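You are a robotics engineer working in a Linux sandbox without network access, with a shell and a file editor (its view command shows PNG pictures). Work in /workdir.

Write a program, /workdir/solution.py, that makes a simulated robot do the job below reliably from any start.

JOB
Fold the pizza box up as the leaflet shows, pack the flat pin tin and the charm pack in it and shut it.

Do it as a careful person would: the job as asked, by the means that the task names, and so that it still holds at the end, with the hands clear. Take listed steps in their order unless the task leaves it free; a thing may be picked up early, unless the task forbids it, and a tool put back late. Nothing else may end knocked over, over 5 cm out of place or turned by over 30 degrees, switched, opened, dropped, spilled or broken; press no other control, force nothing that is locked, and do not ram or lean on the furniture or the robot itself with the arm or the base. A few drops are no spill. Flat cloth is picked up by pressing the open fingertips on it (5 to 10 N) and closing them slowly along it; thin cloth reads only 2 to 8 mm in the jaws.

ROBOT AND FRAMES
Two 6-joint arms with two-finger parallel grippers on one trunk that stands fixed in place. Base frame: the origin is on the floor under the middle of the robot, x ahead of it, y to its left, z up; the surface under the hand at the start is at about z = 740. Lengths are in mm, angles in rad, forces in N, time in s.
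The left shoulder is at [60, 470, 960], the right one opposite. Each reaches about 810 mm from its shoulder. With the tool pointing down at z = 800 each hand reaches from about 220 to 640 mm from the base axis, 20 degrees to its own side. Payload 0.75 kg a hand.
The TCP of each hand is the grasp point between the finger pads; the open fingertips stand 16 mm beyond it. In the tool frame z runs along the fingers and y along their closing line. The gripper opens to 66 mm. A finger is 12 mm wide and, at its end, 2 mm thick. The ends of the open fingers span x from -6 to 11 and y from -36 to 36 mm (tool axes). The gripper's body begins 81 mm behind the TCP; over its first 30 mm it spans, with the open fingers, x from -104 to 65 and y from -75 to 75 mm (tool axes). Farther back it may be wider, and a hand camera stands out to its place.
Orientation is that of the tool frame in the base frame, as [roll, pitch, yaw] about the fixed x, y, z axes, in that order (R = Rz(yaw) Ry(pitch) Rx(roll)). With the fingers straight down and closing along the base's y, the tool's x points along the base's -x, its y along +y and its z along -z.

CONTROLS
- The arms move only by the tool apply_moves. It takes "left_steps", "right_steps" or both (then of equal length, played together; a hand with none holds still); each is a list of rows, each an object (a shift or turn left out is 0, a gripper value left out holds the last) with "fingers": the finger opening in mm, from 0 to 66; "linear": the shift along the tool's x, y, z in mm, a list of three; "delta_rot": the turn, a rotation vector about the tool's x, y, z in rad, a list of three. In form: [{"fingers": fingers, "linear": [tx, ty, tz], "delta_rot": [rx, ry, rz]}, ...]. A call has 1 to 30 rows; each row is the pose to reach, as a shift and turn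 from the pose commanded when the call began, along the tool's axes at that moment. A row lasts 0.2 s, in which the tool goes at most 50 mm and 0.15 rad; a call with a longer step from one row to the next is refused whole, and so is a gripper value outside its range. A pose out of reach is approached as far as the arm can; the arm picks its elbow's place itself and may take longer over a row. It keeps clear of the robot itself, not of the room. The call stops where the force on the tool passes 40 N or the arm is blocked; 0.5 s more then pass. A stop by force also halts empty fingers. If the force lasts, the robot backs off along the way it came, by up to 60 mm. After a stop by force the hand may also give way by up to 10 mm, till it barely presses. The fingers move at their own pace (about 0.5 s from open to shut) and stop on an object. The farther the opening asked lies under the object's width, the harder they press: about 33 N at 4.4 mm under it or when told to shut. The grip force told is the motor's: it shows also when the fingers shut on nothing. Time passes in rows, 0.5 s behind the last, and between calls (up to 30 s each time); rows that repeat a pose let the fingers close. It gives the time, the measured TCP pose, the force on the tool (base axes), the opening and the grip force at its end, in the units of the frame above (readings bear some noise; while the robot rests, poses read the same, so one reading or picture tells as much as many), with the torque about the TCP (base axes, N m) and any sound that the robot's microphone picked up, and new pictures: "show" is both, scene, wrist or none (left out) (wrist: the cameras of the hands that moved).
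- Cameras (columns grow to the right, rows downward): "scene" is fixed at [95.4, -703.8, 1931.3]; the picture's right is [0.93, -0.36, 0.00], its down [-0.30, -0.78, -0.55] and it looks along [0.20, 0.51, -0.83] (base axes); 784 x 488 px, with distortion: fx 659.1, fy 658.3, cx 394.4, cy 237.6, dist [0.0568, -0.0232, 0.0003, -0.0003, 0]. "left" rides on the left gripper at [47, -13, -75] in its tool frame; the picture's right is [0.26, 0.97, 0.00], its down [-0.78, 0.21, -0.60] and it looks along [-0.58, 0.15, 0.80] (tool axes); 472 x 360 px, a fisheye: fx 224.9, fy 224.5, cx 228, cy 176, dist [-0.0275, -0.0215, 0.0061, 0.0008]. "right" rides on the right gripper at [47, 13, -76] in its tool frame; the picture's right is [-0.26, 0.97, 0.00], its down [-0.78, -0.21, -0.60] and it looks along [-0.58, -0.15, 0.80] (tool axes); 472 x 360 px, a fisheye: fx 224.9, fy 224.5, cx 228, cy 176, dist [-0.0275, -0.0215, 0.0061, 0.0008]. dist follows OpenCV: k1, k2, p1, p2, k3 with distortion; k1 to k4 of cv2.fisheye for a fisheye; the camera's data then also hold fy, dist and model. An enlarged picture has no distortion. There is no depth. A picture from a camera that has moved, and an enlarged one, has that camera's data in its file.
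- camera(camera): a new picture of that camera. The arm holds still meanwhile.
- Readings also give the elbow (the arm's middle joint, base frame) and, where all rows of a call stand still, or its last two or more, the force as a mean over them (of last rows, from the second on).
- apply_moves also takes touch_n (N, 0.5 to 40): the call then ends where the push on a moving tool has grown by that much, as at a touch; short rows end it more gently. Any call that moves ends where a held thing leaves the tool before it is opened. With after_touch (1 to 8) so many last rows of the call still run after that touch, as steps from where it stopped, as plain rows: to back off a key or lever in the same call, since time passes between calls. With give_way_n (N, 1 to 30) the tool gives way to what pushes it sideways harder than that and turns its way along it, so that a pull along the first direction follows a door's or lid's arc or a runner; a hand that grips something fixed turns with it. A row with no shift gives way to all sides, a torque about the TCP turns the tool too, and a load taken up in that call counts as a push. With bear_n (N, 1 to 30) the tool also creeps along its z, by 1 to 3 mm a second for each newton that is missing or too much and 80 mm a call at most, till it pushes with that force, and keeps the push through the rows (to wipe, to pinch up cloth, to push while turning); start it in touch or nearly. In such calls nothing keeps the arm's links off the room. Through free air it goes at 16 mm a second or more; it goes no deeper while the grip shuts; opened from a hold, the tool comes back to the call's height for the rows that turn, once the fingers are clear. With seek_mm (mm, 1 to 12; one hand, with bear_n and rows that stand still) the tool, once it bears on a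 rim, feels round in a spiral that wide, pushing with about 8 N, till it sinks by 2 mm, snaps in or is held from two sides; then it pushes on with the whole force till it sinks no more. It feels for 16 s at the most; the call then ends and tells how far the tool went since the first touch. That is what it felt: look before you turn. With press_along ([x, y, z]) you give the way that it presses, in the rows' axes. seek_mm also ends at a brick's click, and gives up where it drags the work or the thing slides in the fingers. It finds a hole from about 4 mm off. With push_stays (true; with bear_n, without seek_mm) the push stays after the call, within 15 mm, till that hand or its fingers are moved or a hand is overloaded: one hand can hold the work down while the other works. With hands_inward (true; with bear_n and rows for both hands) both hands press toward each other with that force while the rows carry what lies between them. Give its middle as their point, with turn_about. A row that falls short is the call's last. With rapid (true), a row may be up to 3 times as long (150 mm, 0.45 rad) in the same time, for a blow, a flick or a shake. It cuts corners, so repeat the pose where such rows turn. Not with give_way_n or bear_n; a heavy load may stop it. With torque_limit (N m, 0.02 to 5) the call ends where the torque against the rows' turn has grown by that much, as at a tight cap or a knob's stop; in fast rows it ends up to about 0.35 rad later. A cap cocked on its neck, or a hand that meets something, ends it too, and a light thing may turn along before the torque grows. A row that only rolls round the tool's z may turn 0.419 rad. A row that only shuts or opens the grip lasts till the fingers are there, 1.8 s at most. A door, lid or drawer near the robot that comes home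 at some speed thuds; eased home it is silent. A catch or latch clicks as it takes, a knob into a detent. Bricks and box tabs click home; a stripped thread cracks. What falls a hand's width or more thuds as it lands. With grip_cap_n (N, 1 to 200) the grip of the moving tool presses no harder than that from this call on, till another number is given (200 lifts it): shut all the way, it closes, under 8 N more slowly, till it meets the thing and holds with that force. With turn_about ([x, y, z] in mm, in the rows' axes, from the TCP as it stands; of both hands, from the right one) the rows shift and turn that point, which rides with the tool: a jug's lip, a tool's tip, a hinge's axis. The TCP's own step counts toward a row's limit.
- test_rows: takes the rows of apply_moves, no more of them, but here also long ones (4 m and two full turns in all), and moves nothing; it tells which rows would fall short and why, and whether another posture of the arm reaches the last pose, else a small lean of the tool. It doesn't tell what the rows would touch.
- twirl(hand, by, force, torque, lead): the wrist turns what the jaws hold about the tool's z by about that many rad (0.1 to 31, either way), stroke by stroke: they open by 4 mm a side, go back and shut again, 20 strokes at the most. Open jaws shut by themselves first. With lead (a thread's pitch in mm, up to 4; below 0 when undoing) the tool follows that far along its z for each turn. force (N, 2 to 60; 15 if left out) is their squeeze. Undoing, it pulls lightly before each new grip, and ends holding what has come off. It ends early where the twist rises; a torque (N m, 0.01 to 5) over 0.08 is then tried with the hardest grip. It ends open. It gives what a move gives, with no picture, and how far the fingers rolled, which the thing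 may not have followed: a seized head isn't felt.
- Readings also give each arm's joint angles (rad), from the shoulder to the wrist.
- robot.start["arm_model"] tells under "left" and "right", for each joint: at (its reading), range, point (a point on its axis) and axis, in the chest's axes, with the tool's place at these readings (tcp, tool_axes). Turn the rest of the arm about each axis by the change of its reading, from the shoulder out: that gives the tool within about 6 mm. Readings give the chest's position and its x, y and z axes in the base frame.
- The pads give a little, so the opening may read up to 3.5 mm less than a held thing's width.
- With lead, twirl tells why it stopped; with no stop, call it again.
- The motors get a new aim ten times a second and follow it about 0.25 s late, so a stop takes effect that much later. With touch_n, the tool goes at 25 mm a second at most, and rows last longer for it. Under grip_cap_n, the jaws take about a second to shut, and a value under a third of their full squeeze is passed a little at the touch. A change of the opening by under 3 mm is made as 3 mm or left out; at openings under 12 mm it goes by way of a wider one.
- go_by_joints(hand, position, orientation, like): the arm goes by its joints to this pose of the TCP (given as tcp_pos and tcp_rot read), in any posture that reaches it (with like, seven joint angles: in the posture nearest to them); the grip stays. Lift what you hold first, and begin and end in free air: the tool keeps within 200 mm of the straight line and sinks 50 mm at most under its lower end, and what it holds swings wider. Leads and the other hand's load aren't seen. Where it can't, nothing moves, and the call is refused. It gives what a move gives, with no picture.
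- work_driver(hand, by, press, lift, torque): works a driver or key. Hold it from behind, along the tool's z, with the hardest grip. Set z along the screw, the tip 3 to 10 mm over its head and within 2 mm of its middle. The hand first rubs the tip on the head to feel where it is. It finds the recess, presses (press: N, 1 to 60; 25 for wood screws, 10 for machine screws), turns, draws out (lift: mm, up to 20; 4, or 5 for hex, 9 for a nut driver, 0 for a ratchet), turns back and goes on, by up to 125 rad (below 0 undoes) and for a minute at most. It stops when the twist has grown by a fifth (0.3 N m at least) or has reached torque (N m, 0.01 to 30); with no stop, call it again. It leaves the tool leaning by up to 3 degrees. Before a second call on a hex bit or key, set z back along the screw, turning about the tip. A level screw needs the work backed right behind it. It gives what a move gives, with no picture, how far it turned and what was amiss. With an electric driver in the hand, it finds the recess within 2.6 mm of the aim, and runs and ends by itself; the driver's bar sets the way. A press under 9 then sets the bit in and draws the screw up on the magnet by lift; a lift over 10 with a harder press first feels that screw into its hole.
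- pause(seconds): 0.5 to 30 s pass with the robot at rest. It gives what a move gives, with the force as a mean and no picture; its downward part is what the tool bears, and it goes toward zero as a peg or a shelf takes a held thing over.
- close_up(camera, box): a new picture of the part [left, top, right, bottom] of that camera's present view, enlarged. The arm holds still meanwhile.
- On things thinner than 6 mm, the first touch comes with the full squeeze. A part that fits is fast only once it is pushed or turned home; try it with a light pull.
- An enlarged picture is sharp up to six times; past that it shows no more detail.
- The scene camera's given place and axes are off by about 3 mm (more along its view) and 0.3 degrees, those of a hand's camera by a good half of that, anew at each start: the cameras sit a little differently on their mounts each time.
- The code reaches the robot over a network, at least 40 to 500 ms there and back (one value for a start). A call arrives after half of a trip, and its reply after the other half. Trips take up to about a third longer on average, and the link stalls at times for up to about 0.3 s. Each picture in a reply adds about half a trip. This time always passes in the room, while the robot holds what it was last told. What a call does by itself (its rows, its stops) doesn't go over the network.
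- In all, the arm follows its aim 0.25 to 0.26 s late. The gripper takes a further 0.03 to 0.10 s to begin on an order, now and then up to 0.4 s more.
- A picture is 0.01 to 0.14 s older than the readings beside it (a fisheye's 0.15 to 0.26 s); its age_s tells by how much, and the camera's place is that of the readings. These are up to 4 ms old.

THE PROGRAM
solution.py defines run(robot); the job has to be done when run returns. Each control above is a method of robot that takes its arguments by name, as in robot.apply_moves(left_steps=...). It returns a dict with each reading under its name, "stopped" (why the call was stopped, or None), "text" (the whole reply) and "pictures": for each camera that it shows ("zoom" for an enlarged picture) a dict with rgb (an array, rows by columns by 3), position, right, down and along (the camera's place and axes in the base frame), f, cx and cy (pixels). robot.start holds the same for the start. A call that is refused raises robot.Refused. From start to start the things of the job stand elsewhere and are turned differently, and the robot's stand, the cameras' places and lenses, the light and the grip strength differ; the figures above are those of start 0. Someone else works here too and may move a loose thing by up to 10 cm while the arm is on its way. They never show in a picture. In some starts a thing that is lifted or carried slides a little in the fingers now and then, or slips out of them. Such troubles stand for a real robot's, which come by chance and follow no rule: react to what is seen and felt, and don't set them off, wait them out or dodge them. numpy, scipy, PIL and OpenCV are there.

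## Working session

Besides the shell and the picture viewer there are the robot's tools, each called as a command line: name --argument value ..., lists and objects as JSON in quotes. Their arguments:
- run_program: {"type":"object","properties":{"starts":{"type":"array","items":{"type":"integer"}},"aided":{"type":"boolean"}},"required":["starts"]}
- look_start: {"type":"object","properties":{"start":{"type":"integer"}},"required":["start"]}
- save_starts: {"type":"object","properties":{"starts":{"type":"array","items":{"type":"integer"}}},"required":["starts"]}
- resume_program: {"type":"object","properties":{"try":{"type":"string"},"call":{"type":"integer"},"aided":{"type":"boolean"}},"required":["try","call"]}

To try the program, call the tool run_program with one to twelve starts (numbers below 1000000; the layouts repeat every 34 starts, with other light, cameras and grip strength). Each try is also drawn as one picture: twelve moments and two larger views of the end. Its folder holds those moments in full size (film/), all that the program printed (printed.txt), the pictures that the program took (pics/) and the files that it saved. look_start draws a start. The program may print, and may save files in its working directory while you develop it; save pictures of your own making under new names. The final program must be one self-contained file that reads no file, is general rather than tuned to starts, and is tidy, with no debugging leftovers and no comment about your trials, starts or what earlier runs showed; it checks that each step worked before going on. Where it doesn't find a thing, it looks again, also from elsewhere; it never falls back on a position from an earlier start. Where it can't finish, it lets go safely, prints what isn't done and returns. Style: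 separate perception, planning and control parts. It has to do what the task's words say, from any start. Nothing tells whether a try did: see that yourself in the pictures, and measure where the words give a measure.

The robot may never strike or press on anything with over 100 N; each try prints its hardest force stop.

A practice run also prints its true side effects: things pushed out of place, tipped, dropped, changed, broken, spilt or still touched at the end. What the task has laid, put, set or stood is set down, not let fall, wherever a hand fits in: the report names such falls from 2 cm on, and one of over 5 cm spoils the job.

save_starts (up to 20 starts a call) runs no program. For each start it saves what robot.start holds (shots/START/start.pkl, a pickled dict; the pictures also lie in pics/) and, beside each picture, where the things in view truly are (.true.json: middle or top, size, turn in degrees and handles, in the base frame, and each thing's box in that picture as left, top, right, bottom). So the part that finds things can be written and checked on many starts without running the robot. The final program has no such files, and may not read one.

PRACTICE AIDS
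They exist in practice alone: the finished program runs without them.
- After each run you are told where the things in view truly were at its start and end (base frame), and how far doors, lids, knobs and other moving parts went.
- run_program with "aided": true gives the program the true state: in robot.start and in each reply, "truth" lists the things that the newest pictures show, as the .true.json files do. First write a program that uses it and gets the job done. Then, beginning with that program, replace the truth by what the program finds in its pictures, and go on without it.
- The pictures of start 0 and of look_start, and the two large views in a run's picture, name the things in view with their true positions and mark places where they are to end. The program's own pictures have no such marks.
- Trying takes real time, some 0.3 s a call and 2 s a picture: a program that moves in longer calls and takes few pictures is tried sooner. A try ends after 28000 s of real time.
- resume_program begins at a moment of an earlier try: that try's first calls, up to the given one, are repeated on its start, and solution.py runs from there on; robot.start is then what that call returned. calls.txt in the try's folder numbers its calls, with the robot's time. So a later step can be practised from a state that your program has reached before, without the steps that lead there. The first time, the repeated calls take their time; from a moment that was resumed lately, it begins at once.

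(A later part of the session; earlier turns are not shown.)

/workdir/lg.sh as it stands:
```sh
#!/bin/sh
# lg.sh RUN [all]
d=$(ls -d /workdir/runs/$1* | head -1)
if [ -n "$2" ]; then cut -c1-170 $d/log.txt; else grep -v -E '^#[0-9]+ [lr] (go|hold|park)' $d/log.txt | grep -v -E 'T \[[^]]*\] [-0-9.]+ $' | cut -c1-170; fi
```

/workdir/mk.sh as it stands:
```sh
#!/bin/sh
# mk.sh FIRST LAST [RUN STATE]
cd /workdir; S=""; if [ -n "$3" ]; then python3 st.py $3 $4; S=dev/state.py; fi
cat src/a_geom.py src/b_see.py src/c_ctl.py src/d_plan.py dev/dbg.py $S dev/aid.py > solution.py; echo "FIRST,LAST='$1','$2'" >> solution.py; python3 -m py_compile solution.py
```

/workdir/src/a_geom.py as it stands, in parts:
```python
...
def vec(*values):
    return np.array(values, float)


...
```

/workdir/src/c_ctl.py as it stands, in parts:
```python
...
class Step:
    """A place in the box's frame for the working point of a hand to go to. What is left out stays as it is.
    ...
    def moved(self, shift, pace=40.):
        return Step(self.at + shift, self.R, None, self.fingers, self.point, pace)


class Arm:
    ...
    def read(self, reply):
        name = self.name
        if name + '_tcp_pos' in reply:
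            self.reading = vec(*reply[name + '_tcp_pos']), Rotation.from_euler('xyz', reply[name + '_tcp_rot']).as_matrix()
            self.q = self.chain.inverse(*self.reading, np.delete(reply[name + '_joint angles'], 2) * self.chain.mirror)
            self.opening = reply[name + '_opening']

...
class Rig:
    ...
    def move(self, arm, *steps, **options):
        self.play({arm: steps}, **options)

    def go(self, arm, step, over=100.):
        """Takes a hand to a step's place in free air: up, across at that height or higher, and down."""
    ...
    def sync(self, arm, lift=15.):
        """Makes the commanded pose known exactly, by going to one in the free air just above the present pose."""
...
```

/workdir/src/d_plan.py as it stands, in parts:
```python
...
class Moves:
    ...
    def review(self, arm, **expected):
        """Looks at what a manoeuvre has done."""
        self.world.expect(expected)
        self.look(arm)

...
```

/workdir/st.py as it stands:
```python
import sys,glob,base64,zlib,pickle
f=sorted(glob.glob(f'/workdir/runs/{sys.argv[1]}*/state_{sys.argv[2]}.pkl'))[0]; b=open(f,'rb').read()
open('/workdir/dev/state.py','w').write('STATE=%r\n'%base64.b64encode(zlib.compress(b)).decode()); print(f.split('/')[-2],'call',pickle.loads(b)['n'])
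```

```bash
cd /workdir && sed -n 1,330p src/d_plan.py
```

```text
# ======================================================================== planning

class Unfinished(Exception):
    """A step of the job could not be done."""


class Stance:
    """A way to hold a hand. The jaws close along `outward`, and the hand leans (degrees) `toward` its camera's side.

    edge: the place on the finger's end that does the work, along the tool's x.
    """

    def __init__(self, outward, toward, lean, edge=10.):
        self.outward, self.toward, self.lean, self.edge = outward, toward, rad(lean), edge

    def step(self, at, tilt=0., opening=66., finger=1, **more):
        """Puts the end of the outer pad (1), the inner one (-1) or their middle (0) at a place; tilts the top outward."""
        c, s = np.cos(rad(tilt)), np.sin(rad(tilt))
        R = frame(-(self.outward * s + Z * c) * np.cos(self.lean) - self.toward * np.sin(self.lean), self.outward * c - Z * s)
        flip = np.sign(R[:, 0] @ self.toward)
        point = vec(self.edge, finger * flip * opening / 2, FINGER_END)
        return Step(np.asarray(at, float), R * (flip, flip, 1), point=point, **{'fingers': opening, **more})


class Crease:
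    """A crease that lies on the table, at one place along it, and the width of the card beyond it (or inward of it)."""
    WIDTHS = {'side': 49.5, 'wing': 40.7, 'front wall': 103.6, 'lid': 223.2}

    def __init__(self, name, along, inward=False):
        self.name, self.out, self.width = name, BOX.out[name], self.WIDTHS[name.rstrip('+-')]
        self.origin = BOX.pivot[name] + np.abs(np.cross(self.out, Z)) * along
        if inward:
            self.out, self.width = -self.out, self.width + 2 * self.origin @ self.out

    def radial(self, fold):
        return self.out * np.cos(rad(fold)) + Z * np.sin(rad(fold))

    def normal(self, fold):
        return self.radial(fold + 90)

    def at(self, fold, inset=0., height=0.):
        """A point of the folded card, inset from its edge and above its outer face."""
        return self.origin + (self.width - inset) * self.radial(fold) + (height - BOX.THICK / 2) * self.normal(fold)


def sided(name, s):
    return name + ('+' if s > 0 else '-')


def rest_after(fold):
    """The angle to which a crease springs back from a fold."""
    return max(.6 * (fold - 12), min(fold, 10))


def first_in_reach(arm, plans):
    """The first of these plans, each some lists of steps, that the arm reaches."""
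    for plan in plans:
        if arm.reaches(sum(plan, [])):
            return plan
    raise Stopped('no posture reaches the place')


class Moves:
    """The single manoeuvres. Most come to a place above their work, look there, work, withdraw and look again."""
    NO_PUSH = np.zeros(3)
    BEFORE, BEHIND = Stance(Y, -X, 3, 7), Stance(-Y, -X, 3, 7)

    def __init__(self, robot):
        self.world = World()
        self.rig = Rig(robot, self.world)
        self.left, self.right = self.rig.arms
        self.move = self.rig.move

    def look(self, arm):
        raise NotImplementedError

    def fold(self, name):
        return self.world.folds[name]

    def other(self, arm):
        return self.right if arm is self.left else self.left

    def approach(self, arm, step):
        self.rig.go(arm, step)
        self.look(arm)

    def review(self, arm, **expected):
        """Looks at what a manoeuvre has done."""
        self.world.expect(expected)
        self.look(arm)

    def feel(self, arm, height):
        self.world.feel(arm.name, arm.q, arm.point, TABLE + height)

    def park(self, arm):
        self.rig.go(arm, Stance(X, arm.toward, 15).step((-20, 270 * arm.toward[1], 150), finger=0))

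    def hold(self, arm, x, y, lean=35., force=26., opening=66.):
        """Holds the card down with both fingertips."""
        def plan(more):
            step = Stance(X, arm.toward, lean + more).step((x, y, BOX.THICK), 0, opening, 0, pace=4)
            return [step.moved(75 * Z)], [step.moved(10 * Z, 20), step, Step(push=-force * Z)]
        if arm.push.any() and norm(arm.aim()[0][:2] - (x, y)) < 10:
            return
        above, down = first_in_reach(arm, map(plan, (0, 5, 10, 15)))
        self.approach(arm, *above)
        self.move(arm, *down)
        self.feel(arm, BOX.THICK)

    def release(self, arm, **expected):
        """Lifts the hand that has held the card, and looks with it."""
        self.move(arm, Step(push=self.NO_PUSH), Step(arm.aim()[0] + 25 * Z, pace=5), Step(arm.aim()[0] + 90 * Z, pace=25))
        self.review(arm, **expected)

    def drag(self, x, y):
        """Slides the box by its flat lid, so that its middle comes to this place of the base frame."""
        arm, step = self.right, Stance(X, -Y, 0, 5).step((0, -200, BOX.THICK), finger=0, pace=4)
        self.approach(arm, step.moved(75 * Z))
        at, R = self.world.into_box(vec(x, y, TABLE) + step.at, step.R)
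        self.move(arm, step.moved(10 * Z, 20), step, Step(push=-15 * Z))
        self.feel(arm, BOX.THICK)
        self.move(arm, Step(push=-15 * Z + 6 * unit(at - step.at)), Step(at, R, pace=10, wait=1), Step(push=self.NO_PUSH),
                  Step(at + 15 * Z, pace=8), Step(at + 110 * Z))
        self.world.set_box(vec(x, y, 0), (10, 2))
        self.look(arm)

    def lift_edge(self, arm, crease, toward, top, grip):
        """Presses a pad against the edge of card that lies flat, and lifts it by friction. The other hand holds."""
        holder, rest = self.other(arm), rest_after(top) - crease.width / 20
        held = holder.push

        def plan(lean):
            def step(fold, inset, force=0., **more):
                push = force * (250 / crease.width * crease.normal(fold) - grip * crease.radial(fold))
                return Stance(crease.out, toward, lean).step(crease.at(fold, inset, .3), max(7 - .8 * fold, -6), 50,
                                                             **{'push': push, 'pace': 8, **more})
            down = [step(0, -4).moved(70 * Z), step(0, -4).moved(10 * Z, 15), step(0, -4, pace=4), Step(push=-3 * Z)]
            bite = [step(0, 0, push=-3 * Z - 6 * crease.out), step(0, 1, push=-3 * Z - grip * crease.out, wait=2)]
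            up = [step(a, 1, 1) for a in top * np.linspace(0, 1, 24) ** 2]
            back = [step(a, 1, .6, pace=15) for a in np.linspace(top, rest, 8)] + [step(rest, -10), step(rest, -25).moved(60 * Z, 15)]
            return down, bite, up, back
        self.approach(arm, first_in_reach(arm, map(plan, (8, 16, 24, 32)))[0][0])
        down, bite, up, back = first_in_reach(arm, map(plan, (8, 16, 24, 32)))
        self.move(arm, *down[1:], grip_cap_n=200)
        self.feel(arm, .3)
        self.rig.play({arm: bite, holder: [Step(push=held + .45 * grip * crease.out)]})
        self.move(arm, *up)
        kept = arm.miss() @ crease.radial(top) > -4
        self.rig.play({arm: back, holder: [Step(push=held)]})
        return kept

    def tip_base(self, wall, lean, crease, top=48.):
        """Takes a standing wall by its faces and tips the base up about the crease of a panel that is held down."""
        arm = self.right

        def step(fold, **more):
            upright = Stance(wall.out, -Y, lean, 5).step(wall.at(self.fold(wall.name), 24, 1.5), 5, finger=0)
            R = turn(np.cross(Z, BOX.out[crease]) * rad(fold))
            return Step(BOX.pivot[crease] + R @ (upright.at - BOX.pivot[crease]), R @ upright.R, point=upright.point, **more)
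        self.approach(arm, step(0, fingers=36).moved(80 * Z))
        self.move(arm, step(0).moved(35 * Z, 15), step(0, pace=8), Step(fingers=0, wait=4), grip_cap_n=200)
        if not 1.2 < arm.opening < 6:
            raise Stopped('the jaws missed the card')
        self.move(arm, *[step(a, pace=14) for a in np.r_[np.linspace(0, top, 13), top, np.linspace(top, 3, 12)]])
        self.move(arm, Step(fingers=36, wait=3), step(3).moved(70 * Z, 15))

    def sweep(self, arm, crease, target, most=28.):
        """Pushes a panel that stands off the table over to an angle, with a pad on its outer face."""
        def plan(tilt0, lean):
            start, stance = self.fold(crease.name), Stance(crease.out, arm.toward if crease.out[0] else -X, lean)
            below = min(12, crease.at(start)[2] - 1.5 - max(0, 3 - tilt0))

            def step(fold, off=0., force=1., **more):
                tilt = np.interp(fold, (45, 90), (tilt0, 0))
                if fold < 90 - tilt:
                    at = crease.at(fold) - np.interp(fold, (start + 20, start + 50), (below, 12)) * crease.radial(90 - tilt)
                else:
                    at = crease.at(fold, np.interp(fold, (100, 135), (12, 7)))
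                push = crease.normal(max(fold, 72)) * force * np.interp(fold, (20, 60, 90, 135, 165), (8, 6, 7, 11, 16))
                return stance.step(at + off, tilt, push=push, **more)
            come = [step(start, 12 * crease.out + 70 * Z, 0), step(start, 9 * crease.out + 6 * Z, 0, pace=15),
                    step(start, 5 * crease.out, 0, pace=5)]
            over = [step(a, pace=7) for a in np.linspace(start, target, int(abs(target - start) / 7) + 2)] + [Step(wait=1)]
            back = [step(a, force=0, pace=10) for a in np.linspace(target, 78, int((target - 78) / 10) + 2)]
            return come, over, back + [back[-1].moved(8 * crease.out + 65 * Z, 20)]

        def best():
            return first_in_reach(arm, (plan(*p) for p in ((13, 15), (13, 20), (10, 25), (5, 30), (0, 30), (0, 38), (0, 45), (0, 52))))
        self.approach(arm, best()[0][0])
        come, over, back = best()
        self.move(arm, *come, *over)
        self.rig.insist(arm, most)
        self.move(arm, *back)
        self.review(arm, **{crease.name: max(rest_after(target), min(target - 5, 85))})

    def turn_ear(self, arm, s, end, target=167.):
        """Turns an ear of a raised side in, well past its place, with a finger that stands upright behind it."""
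        side, ear = sided('side', s), sided('front ear' if end > 0 else 'back ear', s)

        def plan(lean, tilt0):
            start, stance = self.fold(ear), Stance(s * X, end * Y, lean, 0)

            def step(fold, wall=82., **more):
                at = BOX.place(ear, vec(s * 104, end * 131.5, 0), {side: wall, ear: fold})[0]
                at = np.maximum(at - s * X * np.interp(fold, (85, 100), (0, 2.4)), (-np.inf, -np.inf, 13))
                return stance.step(at, np.interp(fold, (50, 100, 150), (tilt0, 0, -12)), np.interp(fold, (95, 125), (66, 0)), **more)
            over = [step(start - 28, pace=15)] + [step(a, pace=8) for a in np.linspace(start - 15, target, 20)] + [Step(wait=1)]
            back = [step(a, 77, pace=12) for a in np.linspace(target, rest_after(target) - 15, 8)]
            return [over[0].moved(70 * Z)], over, back + [back[-1].moved(80 * Z + end * 30 * Y, 20)]

        def best():
            return first_in_reach(arm, (plan(*p) for p in ((30, 16), (30, 10), (35, 6), (40, 3), (45, 0), (52, 0))))
        self.approach(arm, best()[0][0])
        _, over, back = best()
        self.move(arm, *over, grip_cap_n=25)
        if norm(arm.miss()) > 12:
            raise Stopped('the finger did not get round with the ear')
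        self.move(arm, *back)
        self.review(arm, **{ear: 88, side: 77})

    def roll_over(self):
        """Gets a finger under the lifted front strip, stands the front wall up and rolls the strip over the ears."""
        arm, stance, names = self.left, Stance(Y, -X, 8, 5), ('front wall', 'wall top', 'inner wall')

        def step(folds, **more):
            total, folds = sum(folds), dict(zip(names, folds))
            tilt = np.interp(total, (180, 225, 255, 268), (35, 22, 6, 0))
            at, R = BOX.place('inner wall', vec(-10, np.interp(total, (190, 268), (189, 177)) if total > 77 else 200, -1.2), folds)
            at = np.maximum(at + 1.2 * Y - (total <= 77) * vec(0, 2.5, 11), (-np.inf, -np.inf, 4))
            outside = BOX.place('front wall', vec(0, 149, 0), folds)[0][1] + np.interp(total, (240, 268), (4, 0))
            opening = np.clip((outside - at[1]) / np.cos(rad(tilt)), 0, 66)
            push = R @ (Z - Y * np.interp(total, (170, 210), (0, .8))) * np.interp(total, (110, 180, 240, 265), (0, 8, 8, 0))
            return stance.step(at, tilt, opening, -1, push=push, **more)
        self.approach(arm, step([self.fold(n) for n in names]).moved(20 * Y + 60 * Z))
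        wall, top, inner = now = [self.fold(n) for n in names]
        self.move(arm, step(now).moved(20 * Y, 15), step(now).moved(5 * Y, 10),
                  *[step((a, top + 6, inner + 6), pace=8) for a in np.linspace(wall, 90, 18)], grip_cap_n=200)
        self.move(arm, *[step(f, pace=6) for f in np.linspace((90, top + 6, inner + 6), (90, 66, 114), 25)], Step(fingers=0, wait=4))
        if norm(arm.miss()) > 9 or arm.opening > 12:
            raise Stopped('the strip did not roll over')

    def latch(self):
        """While the left hand keeps the rolled wall together, the right one presses its top down till the tabs click."""
        left, right, at = self.left, self.right, self.left.pose()[0]
        press = Stance(-X, -Y, 8, 5).step((-76, 90, 53), 47, 0, pace=3)
        self.move(left, Step(at - 2 * Z, push=-6 * Z, fingers=0, wait=5), grip_cap_n=10)
        self.rig.go(right, press.moved(vec(-40, -120, 50)))
        self.move(right, press.moved(vec(-20, 0, 30)), press.moved(9 * Z, 15), press, Step(push=-26 * Z, wait=2))
        self.rig.play({right: [Step(push=-28 * Z, wait=6)], left: [Step(at - 9 * Z, push=-20 * Z, pace=2, wait=2)]})
        self.rig.play({right: [Step(push=self.NO_PUSH), press.moved(vec(-20, 0, 30), 10), press.moved(vec(-40, -160, 90))],
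                       left: [Step(wait=8), Step(push=self.NO_PUSH)]})
        self.move(left, Step(fingers=20, wait=2), Step(at + 80 * Z, pace=12))
        self.review(right, **{'front wall': 90, 'wall top': 85, 'inner wall': 95, 'side+': 89, 'side-': 89})

    def press_wall(self):
        """Presses the latched front wall home."""
        arm, step = self.left, Stance(X, Y, 15).step((0, 90, 53), 0, 60, 0, pace=3)
        self.approach(arm, step.moved(60 * Z))
        self.move(arm, step.moved(8 * Z, 10), step, Step(push=-32 * Z, wait=2))
        self.move(arm, Step(push=self.NO_PUSH), step.moved(15 * Z, 8), step.moved(70 * Z))
        self.review(arm, **{'front wall': 90, 'wall top': 90, 'inner wall': 90})

    def twist(self, name, point, heading, closing, lower_lid):
        """Takes a panel on the rim of the lifted lid by its faces and turns it up about its crease."""
        arm, target = self.right, 118.

        def step(fold, level=1., out=0., **more):
            folds = {'back wall': self.fold('back wall') * level, 'lid': self.fold('lid') * level, name: fold}
            at, R = BOX.place(name, point - out * heading, folds)
            return Step(at, R @ frame(heading, closing), point=vec(5, 0, FINGER_END), **more)

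        def level(fold):
            return np.interp(fold, (20, 100), (1, 0)) if lower_lid else 1
        self.approach(arm, step(self.fold(name), out=80, fingers=40))
        start, rest = self.fold(name), rest_after(target) - 4
        self.move(arm, step(start, out=45, pace=15), step(start, pace=8), Step(fingers=0, wait=4), grip_cap_n=200)
        if not 1.2 < arm.opening < 5:
            raise Stopped('the jaws missed the card')
        self.move(arm, *[step(a, level(a), pace=16) for a in np.linspace(start, target, 18)], Step(wait=1))
        self.move(arm, *[step(a, level(target), pace=18) for a in np.linspace(target, rest, 8)], Step(fingers=24, wait=2),
                  step(rest, level(target), 45, pace=10), step(rest, level(target), 90))
        self.review(arm, **{name: rest, 'lid': 6 if lower_lid else self.fold('lid') - 2})

    def under_lid(self, wall, lid, reach, off=1.5, ahead=0., up=0., pace=8.):
        """The step that puts the shut fingers under the lid, that far from its crease."""
        at, R = BOX.place('lid', vec(0, -146 - reach, -off), {'back wall': wall, 'lid': lid})
        at[2] = max(at[2], 2.6)
        tilt = min(np.interp(at[2], (2, 20, 45, 60), (49, 57, 66, 70)), np.interp(wall + lid, (110, 180), (70, 25)))
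        return self.BEHIND.step(at, tilt, 0, push=ahead * Y + up * R @ Z, pace=pace)

    def raise_lid(self):
        """Gets under the lid's end, lifts it and stands the back wall up by the lid's root."""
        arm, step = self.right, self.under_lid
        self.approach(arm, step(0, 0, 250, -100))
        self.move(arm, step(0, 0, 235, -14, pace=15), step(0, 0, 228, -5, pace=4), step(0, 0, 222, pace=4),
                  step(0, 0, 182, pace=5), step(0, 0, 176, ahead=4, pace=3))
        self.move(arm, *[step(0, a, np.interp(a, (15, 45, 65), (176, 165, 140)), ahead=np.interp(a, (10, 35), (3, 1)), pace=10)
                         for a in np.r_[2:21:1.5, 24:67:4]])
        self.move(arm, *[step(0, 67, reach, up=100 / reach, pace=10) for reach in (110, 80, 60, 45, 32)],
                  *[step(a, np.interp(a, (0, 20, 45, 72), (67, 58, 48, 41)), 32, up=4, pace=5) for a in np.linspace(0, 70, 13)])
        self.move(arm, step(50, 35, 32), step(25, 30, 40, 15), step(25, 30, 70, 40, pace=15), step(25, 30, 150, 110, pace=20))
        self.review(arm, **{'back wall': 25, 'lid': 21})

    @staticmethod
    def on_lid(wall, lid, reach, off=0.):
        return BOX.place('lid', vec(0, -146 - reach, -off), {'back wall': wall, 'lid': lid})[0]

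    def straddle(self, upper, lower, ahead, down=0., pace=4.):
        """The step that puts one fingertip on the back wall and the other one on the lid."""
        span = upper - lower
        return self.BEHIND.step(lower, deg(np.arctan2(span[2], span[1])), min(norm(span), 66), push=ahead * Y - down * Z, pace=pace)

    def pitch_lid(self, gape, ahead, down):
        """The step in which the wide open fingers keep the back wall upright and the lid that far from shut."""
        lower, reaches = vec(0, -98, 42), (40, 70)
        reach = np.interp(66, [norm(self.on_lid(90, 90 - gape, r) - lower) for r in reaches], reaches)
        return self.straddle(self.on_lid(90, 90 - gape, reach), lower, ahead, down)

    def on_flap(self, gape, flap, tilt, off=0., inward=0., down=0., pace=4.):
        """The step that puts a pad on the outside of the flap."""
        at, R = BOX.place('flap', vec(0, -357.7, -off), {'back wall': 90, 'lid': 90 - gape, 'flap': flap})
        return self.BEFORE.step(at, tilt, 50, push=inward * R @ Z - down * Z, pace=pace)

    def lower_lid(self):
        """Against a finger before the front wall, stands the back wall up and brings the wings down into the box."""
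        left, right, stop = self.left, self.right, self.BEFORE.step((0, 100, 38), 58, 0, pace=4)
        self.approach(left, stop.moved(vec(0, 50, 70)))
        self.move(left, stop.moved(12 * Y, 15), stop)
```

```bash
cd /workdir && sed -n '331,$p' src/d_plan.py; cat dev/aid.py dev/dbg.py
```

```text
        self.approach(right, self.under_lid(self.fold('back wall'), self.fold('lid'), 150, 110))
        wall, lid = self.fold('back wall'), self.fold('lid')
        self.move(right, self.under_lid(wall, lid, 55, 40, pace=15), self.under_lid(wall, lid, 35, 10), self.under_lid(wall, lid, 32, pace=4))
        rise = []
        for a, b in np.linspace((wall, lid), (90, 42), 14):
            upper, tilt = self.on_lid(a, b, 32, 1.5), rad(np.interp(a, (30, 90), (66, 57)))
            lower = upper - np.interp(a, (45, 85), (.01, 42)) * vec(0, np.cos(tilt), np.sin(tilt))
            rise.append(self.straddle(upper, lower, np.interp(a, (30, 90), (2, 6)), pace=5))
        self.rig.play({right: rise, left: [Step(wait=8), Step(push=-2 * Y, wait=3), Step(push=-5 * Y)]})
        spread = [self.straddle(self.on_lid(90, b, reach), vec(0, -98, 42), 7, 2) for b, reach in np.linspace((44, 35), (50, 56), 4)]
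        self.move(right, *spread, *[self.pitch_lid(gape, 7, 3) for gape in (35, 30, 25)])
        self.rig.play({left: [Step(push=self.NO_PUSH), stop.moved(vec(0, 50, 7), 15), stop.moved(vec(0, 60, 125), 20)],
                       right: [self.pitch_lid(20, 1, 3)]})
        self.review(left, **{'back wall': 90, 'lid': 70})

    def tuck_flap(self):
        """Bends the flap in, brings it down behind the front wall and presses the lid home."""
        left, right = self.left, self.right
        gape, flap = 180 - self.fold('back wall') - self.fold('lid'), self.fold('flap')
        self.move(left, self.on_flap(gape, flap, 35, 40, pace=15), self.on_flap(gape, flap, 35, 10, pace=10), self.on_flap(gape, flap, 35))
        for fold, tilt, force in np.linspace((flap, 35, 2), (102, 50, 6), 6)[1:]:
            self.rig.play({left: [self.on_flap(gape, fold, tilt, inward=force)], right: [self.pitch_lid(20, force, 2)]})
        self.move(left, *[self.on_flap(a, 102, 45, inward=6) for a in np.linspace(gape, 14, 4)])
        for a in (12, 9.5):
            self.rig.play({left: [self.on_flap(a, 102, 42, inward=6, down=2)], right: [self.pitch_lid(a, 6, 4)]})
        at = left.aim()[0]
        self.rig.play({left: [Step(at + vec(0, 8, 1), push=self.NO_PUSH, pace=2), Step(at + vec(0, 15, 6), pace=5)],
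                       right: [self.pitch_lid(8, 2, 5)]})
        press = self.BEFORE.step((0, 70, 52), 8, 0, push=-4 * Z, pace=3, wait=2)
        self.move(left, self.BEFORE.step((0, 110, 125), 40, 0, pace=15), press.moved(55 * Z, 15), press.moved(30 * Z, 8), press)
        self.rig.insist(left, 12)
        at = right.aim()[0]
        self.move(right, Step(push=self.NO_PUSH), Step(at + vec(0, -8, 20), pace=5), Step(at + vec(0, -60, 120), pace=15))
        self.move(left, Step(push=self.NO_PUSH), press.moved(10 * Z, 3), press.moved(vec(0, 60, 90)))
        self.review(left, **{'back wall': 89, 'lid': 91, 'flap': 87})

    def pack(self, thing, x):
        """Takes a thing by its long sides and sets it down in the box."""
        arm = self.left

        def plan(place, quarter, lean, swing):
            top, axes = self.world.into_box(*place)
            toward = axes @ rot_z(quarter * np.pi / 2) @ X
            take = Stance(np.cross(toward, Z), toward, lean, 5).step(top - 11 * Z, finger=0, pace=5)
            toward = rot_z(swing) @ Y
            leave = Stance(np.cross(toward, Z), toward, lean, 5).step((x, 0, BOX.THICK + thing.size[2] - 12), opening=0, finger=0, pace=4)
            return [take.moved(70 * Z), take.moved(20 * Z, 15), take], [leave.moved(62 * Z, 25), leave.moved(10 * Z, 12), leave]

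        def best():
            place = self.find(thing)
            return first_in_reach(arm, (plan(place, quarter, lean, 0) for lean in (25, 30, 20, 35, 15) for quarter in thing.quarters))
        self.rig.go(arm, best()[0][0])
        come, carry = best()
        self.move(arm, *come, Step(fingers=0, wait=5), grip_cap_n=15)
        if abs(arm.opening - thing.size[1]) > 6:
            raise Stopped(f'the jaws missed the {thing.name}')
        self.move(arm, Step(come[-1].at + 20 * Z, pace=10), Step(come[-1].at + 50 * Z, pace=20), *carry)
        self.move(arm, Step(fingers=min(66, thing.size[1] + 12), wait=3), Step(carry[-1].at + 20 * Z, pace=8), Step(carry[-1].at + 100 * Z))


class Job(Moves):
    """The steps of the job in the leaflet's order. Each is checked, and tried again where it has not worked."""
    FOLDING_PLACE, PACKING_PLACE = (405., -105.), (405., -45.)

    def achieve(self, what, done, action, tries=4):
        for _ in range(tries):
            if done():
                return
            try:
                action()
            except Stopped as stop:
                print(f'{what}: {stop}')
                self.recover()
        if not done():
            raise Unfinished(what)

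    def recover(self):
        for arm in (self.rig.last, self.other(self.rig.last)):
            self.move(arm, Step(push=self.NO_PUSH, fingers=min(66, arm.opening + 8), wait=2))
            self.park(arm)
        for arm in self.rig.arms:
            self.rig.sync(arm)
        self.look(self.right)

    def place_box(self, x, y):
        def there():
            o, B = self.world.box()
            return norm(o[:2] - (x, y)) < 9 and abs(B[1, 0]) < rad(2.5)
        self.achieve('slide the box into reach', there, lambda: self.drag(x, y))

    def fold_sides(self):
        """A side wall is too narrow to be lifted by its edge: it is held down, and the rest is lifted about its crease."""
        def crease_far():
            self.hold(self.right, 116, -10, 25, opening=24)
            self.lift_edge(self.left, Crease('side+', 20, inward=True), Y, 48, 14)
            self.release(self.right, **{'side+': 10})

        def crease_near():
            self.hold(self.left, -116, 10, 25, opening=24)
            self.tip_base(Crease('side+', -30), 22, 'side-')
            self.release(self.left, **{'side-': 11})

        def turn_up(name):
            self.steady_front()
            self.sweep(self.right, Crease(name, -30), 152)
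        for name, crease in (('side+', crease_far), ('side-', crease_near)):
            self.achieve('crease the side walls', lambda: self.fold(name) > 7, crease)
            self.achieve('fold the side walls up', lambda: self.fold(name) > 70, lambda: turn_up(name))

    def fold_ears(self):
        def turn_in(s, end):
            if end < 0:
                self.steady_front()
            else:
                self.steady_back()
            self.turn_ear(self.left if end > 0 else self.right, s, end)
        for end, name in ((-1, 'back ear'), (1, 'front ear')):
            for s in (1, -1):
                self.achieve('turn the ears in', lambda: self.fold(sided(name, s)) > 80, lambda: turn_in(s, end))

    def steady_back(self):
        if not self.right.push.any():
            self.park(self.left)
        self.hold(self.right, 0, -66, 30, 26, 20)

    def steady_front(self):
        self.hold(self.left, 0, 105, 35, 26, 20)

    def fold_front(self):
        def set_side(name):
            self.steady_back()
            self.sweep(self.left, Crease(name, 60), 91, 0)

        def lifted():
            return 2 * self.fold('front wall') + self.fold('wall top') + self.fold('inner wall') > 12

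        def lift():
            self.release(self.right)
            self.hold(self.left, 35, 134, 40, opening=40)
            self.tip_base(Crease('side-', -55), 32, 'front wall')
            self.release(self.left, **{'front wall': 11})

        def roll():
            self.achieve('crease the front wall', lifted, lift)
            for name in ('side-', 'side+'):
                self.achieve('stand the side walls upright', lambda: self.fold(name) > 79, lambda: set_side(name))
            self.steady_back()
            self.roll_over()
            self.latch()
        self.achieve('fold the front wall and latch it', lambda: self.fold('front wall') > 80 and self.fold('wall top') > 70, roll)
        self.achieve('press the front wall home', lambda: self.fold('wall top') > 86, self.press_wall)

    def fold_lid_rim(self):
        def lift():
            self.hold(self.left, 0, 15, 20, 26, 50)
            self.review(self.right, lid=26 * self.lift_edge(self.right, Crease('lid', 0), -X, 70, 11))

        def turn_up(name, *grasp):
            self.achieve('lift the lid', lambda: self.fold('lid') + self.fold('back wall') > 16, lift)
            self.hold(self.left, 0, 15, 20, 26, 50)
            self.twist(name, *grasp)

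        def set_wing(name):
            self.hold(self.left, 0, 15, 20, 26, 50)
            self.sweep(self.right, Crease(name, -250), 172)
        for s in (-1, 1):
            name, grasp = sided('wing', s), (vec(s * 112, -284, 1.5), unit(vec(-s * .176, 1, 0)), -s * Z, False)
            self.achieve('fold the wings up', lambda: self.fold(name) > 40, lambda: turn_up(name, *grasp))
        self.achieve('fold the flap up', lambda: self.fold('flap') > 40,
                     lambda: turn_up('flap', vec(0, -342, 1.5), unit(vec(.14, 1, 0)), Z, True))
        for name in ('wing+', 'wing-'):
            self.achieve('fold the wings up', lambda: self.fold(name) > 87, lambda: set_wing(name))

    def fold_back(self):
        def stand_up():
            self.hold(self.left, 0, 42, 33, 22, 44)
            self.raise_lid()
        self.achieve('raise the back wall', lambda: self.fold('back wall') > 15, stand_up)

    def pack_things(self):
        for thing, x in zip(THINGS, (-44, 36)):
            self.achieve(f'pack the {thing.name}', lambda: self.packed(thing), lambda: self.pack(thing, x))

    def shut(self):
        def close():
            self.lower_lid()
            self.tuck_flap()
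        self.achieve('shut the lid', lambda: self.fold('back wall') > 83 and self.fold('back wall') + self.fold('lid') > 174, close)
Thing=namedtuple('Thing','name size quarters')
THINGS=Thing('charm pack',(57,57,16),(0,1,2,3)),Thing('flat pin tin',(75,48,16),(0,2))
def _expect(self,e): self.expected=dict(e); self.folds={**self.folds,**e}
World.expect=_expect
class Aided(Job):
    def look(self,arm):
        w=self.world; things={}; tag=next(f.function for f in inspect.stack(0)[1:] if f.function not in ('approach','review'))
        for cam in ('scene',arm.name):
            r=self.rig.call('camera',camera=cam); things.update({x['name'].replace('pizza box ',''):x for x in r['truth']})
        pose,ang=true_state(things); tell(pose,ang)
        SHOTS.append(dict(n=NCALL[0],tag=tag,hand=arm.name,pic=r['pictures'][arm.name],q=arm.q,x=w.x.copy(),P=w.P.copy(),pose=pose,angles=ang,prior=dict(w.folds),expected=getattr(w,'expected',{}),
            fresh=set(things),opening=arm.opening,qs={b.name:b.q for b in self.rig.arms},things={t:TRUTH.get(t) for t in ('charm pack','flat pin tin','notions board')}))
        w.expected={}; w.set_box(pose,(.4,.1)); w.folds=ang
    def find(self,thing):
        self.look(self.left); t=TRUTH[thing.name]; log('  find',t['centre'],t['yaw'],t['tilt']); return vec(*t['centre'])+8*Z,rot_z(rad(t['yaw']))
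    def packed(self,thing):
        if thing.name not in TRUTH: self.park(self.left)
        p=self.world.into_box(*self.find(thing))[0]; return max(abs(p[:2]))<55 and p[2]<23
    def calibrate(self):
        rig,w=self.rig,self.world; L,R=rig.arms; note(rig.robot.start)
        for a in rig.arms: log('fingers',w.see_fingers(a.name,View(rig.robot.start['pictures'][a.name]),a.opening))
        for a in rig.arms: rig.sync(a)
        r=rig.call('camera',camera='scene'); c=TRUTH['pizza box']['centre']; w.set_box(vec(c[0],c[1],0),(.5,.1))
        for a,s,other in ((L,1,R),(R,-1,L)):
            self.park(other)
            u=unit((w.box()[0]-a.chain.shoulder)*(1,1,0))
            for i,(p,t,roll) in enumerate((((-60,s*90,130),15,0),((-40,s*140,70),30,s*.8),((-20,s*70,60),25,-s*.8))):
                st=Stance(np.cross(Z,u),-u,t,5).step(p,finger=0); st.R=st.R@rot_z(roll); self.move(a,st); a.learn()
                v=rig.picture(a.name); x,P=w.x.copy(),w.P.copy(); f=w.see_box(a.name,a.q,v,(36,12,4) if i==0 else (16,6))
                pose,ang=true_state(TRUTH)
                SHOTS.append(dict(n=NCALL[0],tag='cal',hand=a.name,pic=v.data,q=a.q,x=x,P=P,pose=pose,angles=ang,prior=dict(w.folds),expected={},fresh=set(TRUTH),opening=a.opening,qs={b.name:b.q for b in rig.arms},things={t:TRUTH.get(t) for t in ('charm pack','flat pin tin','notions board')}))
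                log(f'   fit {f.quality:.2f} {f.count} {f.change()[:3]} {deg(f.change()[3:])}',pose[:2])
    def place1(self): self.place_box(*self.FOLDING_PLACE)
    def place2(self): self.park(self.left); self.place_box(*self.PACKING_PLACE)
    def finish(self):
        for a in self.rig.arms: self.park(a)
        self.rig.call('pause',seconds=20); self.look(self.left); log(self.world.folds)
STAGES='calibrate place1 fold_sides fold_ears fold_front place2 fold_lid_rim fold_back pack_things shut finish'.split()
def run(robot):
    job=restore(robot,Aided) if 'STATE' in globals() else Aided(robot)
    if 'STATE' not in globals(): job.rig.reply=robot.start
    try:
        for name in STAGES[STAGES.index(FIRST):STAGES.index(LAST)+1]:
            log('=====',name); getattr(job,name)(); keep(job,name)
    except Exception: log(traceback.format_exc()); print(traceback.format_exc()[-300:]); save()


# ---- development helpers
import pickle, time, traceback, inspect
from collections import namedtuple
np.set_printoptions(precision=1, suppress=True, linewidth=170)
LOG=open('log.txt','w')
def log(*a): print(*a,file=LOG,flush=True)
TRUTH={}; SEEN={}; NCALL=[0]; SHOTS=[]; MOVES=[]; CLOCK=[0]
def note(r):
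    for x in r.get('truth') or []: TRUTH[x['name'].replace('pizza box ','')]=x
_call=Rig.call
def call(self,control,**kw):
    r=_call(self,control,**kw); NCALL[0]+=1; note(r); self.reply=r; CLOCK[0]=r.get('clock',CLOCK[0])
    extra=' | '.join(l for l in r['text'].split('\n') if not l.startswith(('clock','left_','right_','chest','left joints','right joints','stops so far')))
    if r.get('stopped') or (extra and control not in ('camera','close_up')): log(f'  !#{NCALL[0]}',(r.get('stopped') or '')[:70],'|',extra[-150:])
    return r
Rig.call=call
_play=Rig.play
def play(self,plans,**kw):
    tag=next((f.function for f in inspect.stack(0)[1:] if f.function not in ('move','play')),'')
    try: _play(self,plans,**kw)
    finally:
        for a in plans:
            F=vec(*self.reply.get(a.name+'_wrist_force',[0,0,0]))
            MOVES.append(dict(n=NCALL[0],tag=tag,hand=a.name,q=a.q,goal=a.goal,way=a.way,trim=a.trim,cmd=a.chain.inverse(*a.command,a.q),push=a.push,F=F,point=a.point))
            log(f"#{NCALL[0]} {a.name[0]} {tag} {a.aim()[0].round()} err {a.miss()} F {F.round()} o {a.opening}")
Rig.play=play
def save():
    for s in SHOTS:
        if 'rgb' in s['pic']: s['pic']=dict(s['pic']); s['pic']['png']=cv2.imencode('.png',np.asarray(s['pic'].pop('rgb')),[cv2.IMWRITE_PNG_COMPRESSION,1])[1].tobytes()
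    pickle.dump(SHOTS,open('shots.pkl','wb')); pickle.dump(MOVES,open('moves.pkl','wb'))
def keep(job,name):
    w=job.world
    pickle.dump(dict(n=NCALL[0],world={k:v for k,v in vars(w).items() if k!='chains'},arms=[{k:v for k,v in vars(a).items() if k not in ('world','chain')} for a in job.rig.arms],truth=dict(TRUTH),
        job={k:v for k,v in vars(job).items() if k not in ('world','rig','left','right','move')}),open(f'state_{name}.pkl','wb')); log(f'== state {name} at call {NCALL[0]} clock {CLOCK[0]}'); save()
def restore(robot,cls):
    import base64,zlib
    d=pickle.loads(zlib.decompress(base64.b64decode(STATE))); w=World(); vars(w).update(d['world']); rig=Rig.__new__(Rig); rig.robot,rig.world,rig.reply,rig.clicks=robot,w,robot.start,0
    rig.arms=[]
    for s in d['arms']:
        a=Arm.__new__(Arm); vars(a).update(s); a.world=w; a.chain=w.chains[a.name]; rig.arms.append(a)
    job=cls.__new__(cls); vars(job).update(d['job']); job.world,job.rig,job.move=w,rig,rig.move; job.left,job.right=rig.arms; NCALL[0]=d['n']; TRUTH.update(d['truth']); return job
def tname(n):
    s={'+':'left ','-':'right '}.get(n[-1],''); n=n.rstrip('+-')
    return s+{'wing':'lid wing','flap':'lid flap','base':'pizza box'}.get(n,n)
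def true_state(things):
    ang={n:TRUTH[tname(n)]['now'] if tname(n) in TRUTH else 0. for n in BOX.parent}
    poses=BOX.poses(ang); A=[];C=[]
    for n in BOX.names:
        if tname(n) in things:
            ol=BOX.outline[n]; c=np.r_[(ol.min(0)+ol.max(0))/2,1.5]; A.append((poses[n][0]@c+poses[n][1])[:2]); C.append(things[tname(n)]['centre'][:2])
    A=np.array(A); C=np.array(C,float); a=A-A.mean(0); c=C-C.mean(0)
    yaw=np.arctan2((a[:,0]*c[:,1]-a[:,1]*c[:,0]).sum(),(a*c).sum())
    return np.r_[C.mean(0)-rot_z(yaw)[:2,:2]@A.mean(0),yaw],ang
def tell(pose,ang):
    d={k:v for k,v in ang.items() if abs(v-SEEN.get(k,0))>1.5}; SEEN.update(d)
    log(f'  #{NCALL[0]} T {pose[:2]} {deg(pose[2]):.1f}',' '.join(f'{k}={v}' for k,v in d.items()))
```

```bash
cd /workdir && ./lg.sh 076 all | head -60; cat dev/e21.py | head -60
```

```text
===== fold_front
#126 r release [ -0. -67.  93.] err [0.1 1.  1.5] F [-2. -2. -7.] o 19.6
  #128 T [ 410.9 -104.1] -2.2 side-=76.5 side+=78.9 front ear-=86.5 front ear+=89.3 back ear-=85.5 back ear+=87.1
#129 l go [ 35. 134.  78.] err [-2.7  1.9 -4.9] F [-10.   9.   3.] o 40.0
  #131 T [ 410.9 -104.1] -2.2 
#132 l hold [ 35. 134.   3.] err [ 2.3 -0.7  0.1] F [-9.  6. 26.] o 40.0
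#133 r go [-97. -55. 106.] err [2.2 1.8 1.8] F [10.  7. -3.] o 35.5
  #135 T [ 410.9 -104. ] -2.2 
#136 r tip_base [-97. -55.  26.] err [1.3 1.  0. ] F [4. 2. 3.] o 2.2
#137 r tip_base [-97. -54.  34.] err [1.8 0.4 0.4] F [4. 2. 4.] o 2.1
#138 r tip_base [-97. -54. 104.] err [1.4 1.  2.1] F [-2. -0. -8.] o 36.1
#139 l release [ 35. 134.  93.] err [ 0.3 -0.4  1.1] F [-1.  0. -8.] o 40.0
  #141 T [ 410.1 -104.4] -2.5 side-=84.0 front wall=7.9
#142 l go [-20. 270. 150.] err [1.9 1.4 0.3] F [11. -9. -2.] o 66.0
#143 r go [ -0. -66.  78.] err [-1.6 -2.  -2.3] F [-0. -0.  4.] o 20.1
  #145 T [ 410.1 -104.4] -2.5 
#146 r hold [ -0. -66.   3.] err [ 2.   0.6 -0.3] F [-11.  -4.  26.] o 19.9
#147 l go [114.  60. 108.] err [-0.9 -0.1 -0.5] F [-17.  16.   1.] o 66.0
  #149 T [ 411.3 -103.4] -2.7 
#150 l sweep [92. 60. 39.] err [-2.9 -4.1  1.8] F [ 23. -16.  -8.] o 66.0
#151 l sweep [111.  60. 103.] err [-0.3 -1.2  2.6] F [-1.  1. -7.] o 66.0
  #153 T [ 409.7 -102.5] -1.8 side+=86.3
#154 l go [-10. 218.  64.] err [0.9 0.6 0.6] F [ 2. -2.  5.] o 0.0
  #156 T [ 409.9 -102.5] -1.8 
#158 l roll_over [-10.  92.  94.] err [1.2 1.9 0.6] F [-9. 12.  2.] o 11.8
  !#159 stopped in row 20 (left hand): the held thing left the tool; the comma | stopped in row 20 (left hand): the held thing left the tool; the commanded pose is now th
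#160 l roll_over [-10.  89.  29.] err [ 0.8 -1.1  2.4] F [-11.  17.   2.] o 12.2
#161 l recover [-10.  89.  29.] err [ 0.2 -2.1  2.6] F [-7. 11.  3.] o 21.0
#162 l go [-20. 270. 150.] err [ 0.6 -0.6  1.4] F [10. -9. -3.] o 66.0
#163 r recover [ -0. -68.   3.] err [5.1 1.6 0.2] F [-7. -4.  3.] o 27.9
#164 r go [ -20. -270.  150.] err [1.6 1.5 3.1] F [12.  2. -2.] o 66.0
  #168 T [ 409.5 -103.1] -1.7 side-=85.6 side+=83.4 front wall=49.5 wall top=44.4 inner wall=51.9
#169 l go [-20. 270. 150.] err [ 0.4  0.4 -0.7] F [ 7. -4.  3.] o 66.0
#170 r go [ -0. -66.  78.] err [-0.5  0.5 -0.8] F [4. 1. 5.] o 19.6
  #172 T [ 409.6 -102.9] -1.6 
#173 r hold [ -0. -66.   3.] err [ 2.3  1.9 -0. ] F [-10.  -6.  25.] o 19.8
#174 l go [-10. 120. 128.] err [ 0.2 -0.4 -0.9] F [-1.  2.  3.] o 43.0
  #176 T [ 409.9 -102.1] -1.9 
#177 l roll_over [-10.  58.  46.] err [1.2 3.6 2.4] F [-10.  13.  11.] o 50.2
#178 l roll_over [-10.  89.  29.] err [  1.4 -10.3  17.8] F [-8. 12. 11.] o 40.4
#179 l recover [-10.  89.  29.] err [ 1.9 -8.7 17.6] F [-8.  9. 11.] o 48.4
#180 l go [-20. 270. 150.] err [ 1.4 -0.9  0.3] F [10. -9. -2.] o 66.0
#181 r recover [  0. -67.   3.] err [3.  3.2 0.5] F [-6. -2.  4.] o 27.4
#182 r go [ -20. -270.  150.] err [ 0.3  0.1 -0.1] F [12.  3. -2.] o 65.8
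  #186 T [ 410.1 -102.2] -1.4 side+=86.3 inner wall=55.6
#187 l go [-20. 270. 150.] err [-1.2 -0.3  0.4] F [12. -8.  0.] o 66.0
#188 r go [ -0. -66.  78.] err [-1.7 -0.7 -0.8] F [ 2. -1.  4.] o 20.6
  #190 T [ 410.2 -101.9] -1.3 
#191 r hold [ -0. -66.   3.] err [ 1.8  1.8 -0. ] F [-12.  -6.  26.] o 20.7
#192 l go [-10. 119. 127.] err [-1.3  0.1 -0.9] F [-5.  6.  2.] o 45.0
  #194 T [ 410.6 -101.2] -1.5 
#195 l roll_over [-10.  59.  45.] err [2.9 3.7 3.9] F [-8. 12. 11.] o 49.0
#196 l roll_over [-10.  89.  29.] err [ 3.2 -9.6 17.2] F [-3.  4. 11.] o 39.1
#197 l recover [-10.  89.  29.] err [ 3.4 -8.5 17.1] F [-11.  15.  10.] o 47.2
#198 l go [-20. 270. 150.] err [ 1.1 -0.7  0.4] F [11. -9. -3.] o 65.8
#199 r recover [ -0. -67.   3.] err [3.  3.  0.6] F [-3. -1.  4.] o 28.6
#200 r go [ -20. -270.  150.] err [0.2 0.  1.7] F [12.  3. -2.] o 65.7
  #204 T [ 411.6 -101.1] -1.1 front ear+=87.6 wall top=42.5 inner wall=58.2
#205 l go [-20. 270. 150.] err [-0.4  0.6  0.3] F [12. -8. -1.] o 65.8
#206 r go [ -0. -66.  78.] err [-0.7  0.3 -0.8] F [ 2. -0.  4.] o 20.4
def probe(rig,arm,steps):
    keepv={k:v for k,v in vars(arm).items()}; rows=arm.rows(steps); vars(arm).update(keepv)
    rows=rows[-1:] if len(rows)>30 else rows
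    r=rig.robot.test_rows(**{arm.name+'_steps':[dict(linear=((p-arm.command[0])@arm.command[1]).tolist(),fingers=float(f),delta_rot=rotvec(arm.command[1].T@R).tolist()) for p,R,f in rows]}); NCALL[0]+=1
    return r['text']
def run(robot):
    rig=restore(robot); L,R=rig.arms; w=rig.world; o,B=w.box(); arm=L
    p=arm.pose()[0]
    rig.move(arm,Step(p-2*Z,fingers=0,wait=5,push=-6*Z),tag='squeeze',grip_cap_n=10); log(rig.reply['left_grasp_force'])
    q=R.aim()[0]; rig.move(R,Step(push=0*Z),Step(q+15*Z,pace=8),Step(q+100*Z,pace=25),tag='rel')
    for t in (35,45,55,62):
        A,flip=fingers_frame(B,-X,t,8,-Y); at=o+B@vec(-76,90,54); pt=tip(0,0,5)
        come=[Step(at+B@vec(-40,-120,50),A,point=pt,fingers=0),Step(at+B@vec(-20,0,30)),Step(at+8*Z,pace=15)]
        txt=probe(rig,R,come+[Step(at-5*Z)]); log(t,R.reaches(come),txt[:300])
        if 'other arm' not in txt and R.reaches(come): break
    assert rig.move(R,*come,tag='come'); rig.call('camera',camera='right'); keep(rig,'come')
    rig.move(R,Step(at,pace=3),tag='touch')
    for F in (10,17,24,30):
        ok=rig.move(R,Step(at-1*Z,push=-F*Z,wait=2),tag=f'F{F}'); log(rig.reply.get('sound')); rig.call('camera',camera='right')
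        if not ok: break
    rig.move(R,Step(push=0*Z),Step(at+B@vec(-20,0,30),pace=10),Step(at+B@vec(-40,-120,50))); rig.call('camera',camera='right')
    assert rig.move(arm,Step(fingers=20,wait=2,push=0*Z)); rig.call('camera',camera=arm.name); assert rig.move(arm,Step(p+70*Z,pace=12))
    sense(rig,L,R)
    keep(rig,'front')
```

```bash
cd /workdir && python3 - <<'E'
import re
s=open('src/d_plan.py').read()
s=s.replace("arm.opening > 12:","arm.opening > 14.5:")
s=s.replace("""        self.rig.go(right, press.moved(vec(-40, -120, 50)))
        self.move(right, press.moved(vec(-20, 0, 30)), press.moved(9 * Z, 15), press, Step(push=-26 * Z, wait=2))
""","""        self.rig.go(right, press.moved(vec(-40, -220, 50)))
        self.rig.sync(right)
        self.move(right, press.moved(vec(-30, -60, 40)))
        self.review(right, **{'front wall': 90, 'wall top': 72, 'inner wall': 104})
        self.move(right, press.moved(vec(-20, 0, 30)), press.moved(9 * Z, 15), press, Step(push=-26 * Z, wait=2))
""")
open('src/d_plan.py','w').write(s)
E
./mk.sh fold_front finish 073 fold_ears
```

```text
073_start22 call 125
```

resume_program --try "073_start22" --call 125 --aided true

```text
start 22: the program ran to its end; ended at 355 s after 47 calls; force stops 2, the hardest at 40 N; side effects: swap box front is still touched; swap box roll is still touched; swap box inner is still touched; picture: runs/077_start22/film.png
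truly, at the start (base frame, mm): pizza box middle [440.0, -40.0, 741.0], turned -180.0 degrees; flat pin tin middle [493.0, 300.0, 756.0], turned -125.0 degrees; pizza box inside top [440.0, -42.0, 743.0], turned -180.0 degrees; charm pack middle [574.0, 252.0, 756.0], turned -116.0 degrees; pizza box inner wall middle [440.0, 136.0, 741.0], turned to 0.0 degrees (shut 90.0, open 0.0); notions board middle [533.0, 276.0, 744.0], turned -121.0 degrees; pizza box wall top middle [440.0, 109.0, 741.0], turned to -0.0 degrees (shut 90.0, open 0.0); pizza box right side middle [324.0, -40.0, 741.0], turned to 0.0 degrees (shut 90.0, open 0.0); pizza box right back ear middle [324.0, -161.0, 741.0], turned to 0.0 degrees (shut 90.0, open 0.0); pizza box front wall middle [440.0, 81.0, 741.0], turned to -0.0 degrees (shut 90.0, open 0.0); pizza box back wall middle [440.0, -162.0, 741.0], turned to -0.0 degrees (shut 90.0, open 0.0); pizza box right front ear middle [324.0, 82.0, 741.0], turned to -0.0 degrees (shut 90.0, open 0.0); pizza box left front ear middle [556.0, 82.0, 741.0], turned to -0.0 degrees (shut 90.0, open 0.0); pizza box right lid wing middle [334.0, -281.0, 741.0], turned to 0.0 degrees (shut 90.0, open 0.0); pizza box lid middle [440.0, -278.0, 741.0], turned to 0.0 degrees (shut 90.0, open 0.0); pizza box left side middle [556.0, -40.0, 741.0], turned to 0.0 degrees (shut 90.0, open 0.0)
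truly, at the end (base frame, mm): pizza box middle [396.0, -147.0, 783.0], turned -144.0 degrees; flat pin tin middle [493.0, 300.0, 756.0], turned -125.0 degrees; pizza box inside top [397.0, -149.0, 784.0], turned -144.0 degrees; charm pack middle [574.0, 252.0, 756.0], turned -116.0 degrees; pizza box inner wall middle [344.0, -72.0, 804.0], turned to 103.1 degrees (shut 90.0, open 0.0); pizza box front wall middle [340.0, -67.0, 802.0], turned to 89.6 degrees (shut 90.0, open 0.0); pizza box wall top middle [344.0, -66.0, 827.0], turned to 75.8 degrees (shut 90.0, open 0.0); pizza box left front ear middle [392.0, -33.0, 794.0], turned to 89.6 degrees (shut 90.0, open 0.0); pizza box right front ear middle [292.0, -107.0, 811.0], turned to 89.6 degrees (shut 90.0, open 0.0); pizza box right side middle [325.0, -198.0, 820.0], turned to 88.6 degrees (shut 90.0, open 0.0); pizza box left side middle [472.0, -90.0, 794.0], turned to 88.6 degrees (shut 90.0, open 0.0); pizza box right back ear middle [404.0, -258.0, 822.0], turned to 85.2 degrees (shut 90.0, open 0.0); pizza box left back ear middle [507.0, -182.0, 804.0], turned to 86.6 degrees (shut 90.0, open 0.0); pizza box back wall middle [469.0, -244.0, 789.0], turned to -0.9 degrees (shut 90.0, open 0.0); pizza box lid middle [538.0, -337.0, 791.0], turned to -1.9 degrees (shut 90.0, open 0.0); pizza box right lid wing middle [455.0, -403.0, 807.0], turned to 1.4 degrees (shut 90.0, open 0.0)
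truly, parts that move: pizza box inner wall turns from 90 (shut) to 0 (open) degrees: 0 at the start, 0 to 103.1 on the way, 103.1 at the end; pizza box wall top turns from 90 (shut) to 0 (open) degrees: -0 at the start, -0 to 78.3 on the way, 75.8 at the end; pizza box right side turns from 90 (shut) to 0 (open) degrees: 0 at the start, 0 to 89.8 on the way, 88.6 at the end; pizza box right back ear turns from 90 (shut) to 0 (open) degrees: 0 at the start, 0 to 85.5 on the way, 85.2 at the end; pizza box front wall turns from 90 (shut) to 0 (open) degrees: -0 at the start, -0 to 89.6 on the way, 89.6 at the end; pizza box back wall turns from 90 (shut) to 0 (open) degrees: -0 at the start, -0.9 to 0.8 on the way, -0.9 at the end; pizza box right front ear turns from 90 (shut) to 0 (open) degrees: -0 at the start, -0 to 89.6 on the way, 89.6 at the end; pizza box left front ear turns from 90 (shut) to 0 (open) degrees: -0 at the start, -0 to 89.6 on the way, 89.6 at the end
fold the front wall and latch it: stopped in row 16 (right hand): the force on the tool passed its limit at 40 N (the readings are from after the stop); the commanded pose is now the measured one
     ~~~~~^^^^^^^^^^^^^^^^^
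  File "solution.py", line 633, in play
    raise Stopped(trouble)
<run_path>.Stopped: stopped in row 4 (right hand): the force on the tool passed its limit at 40 N (the readings are from after the stop) (hand on the other arm); the commanded pose is now the measured one
```

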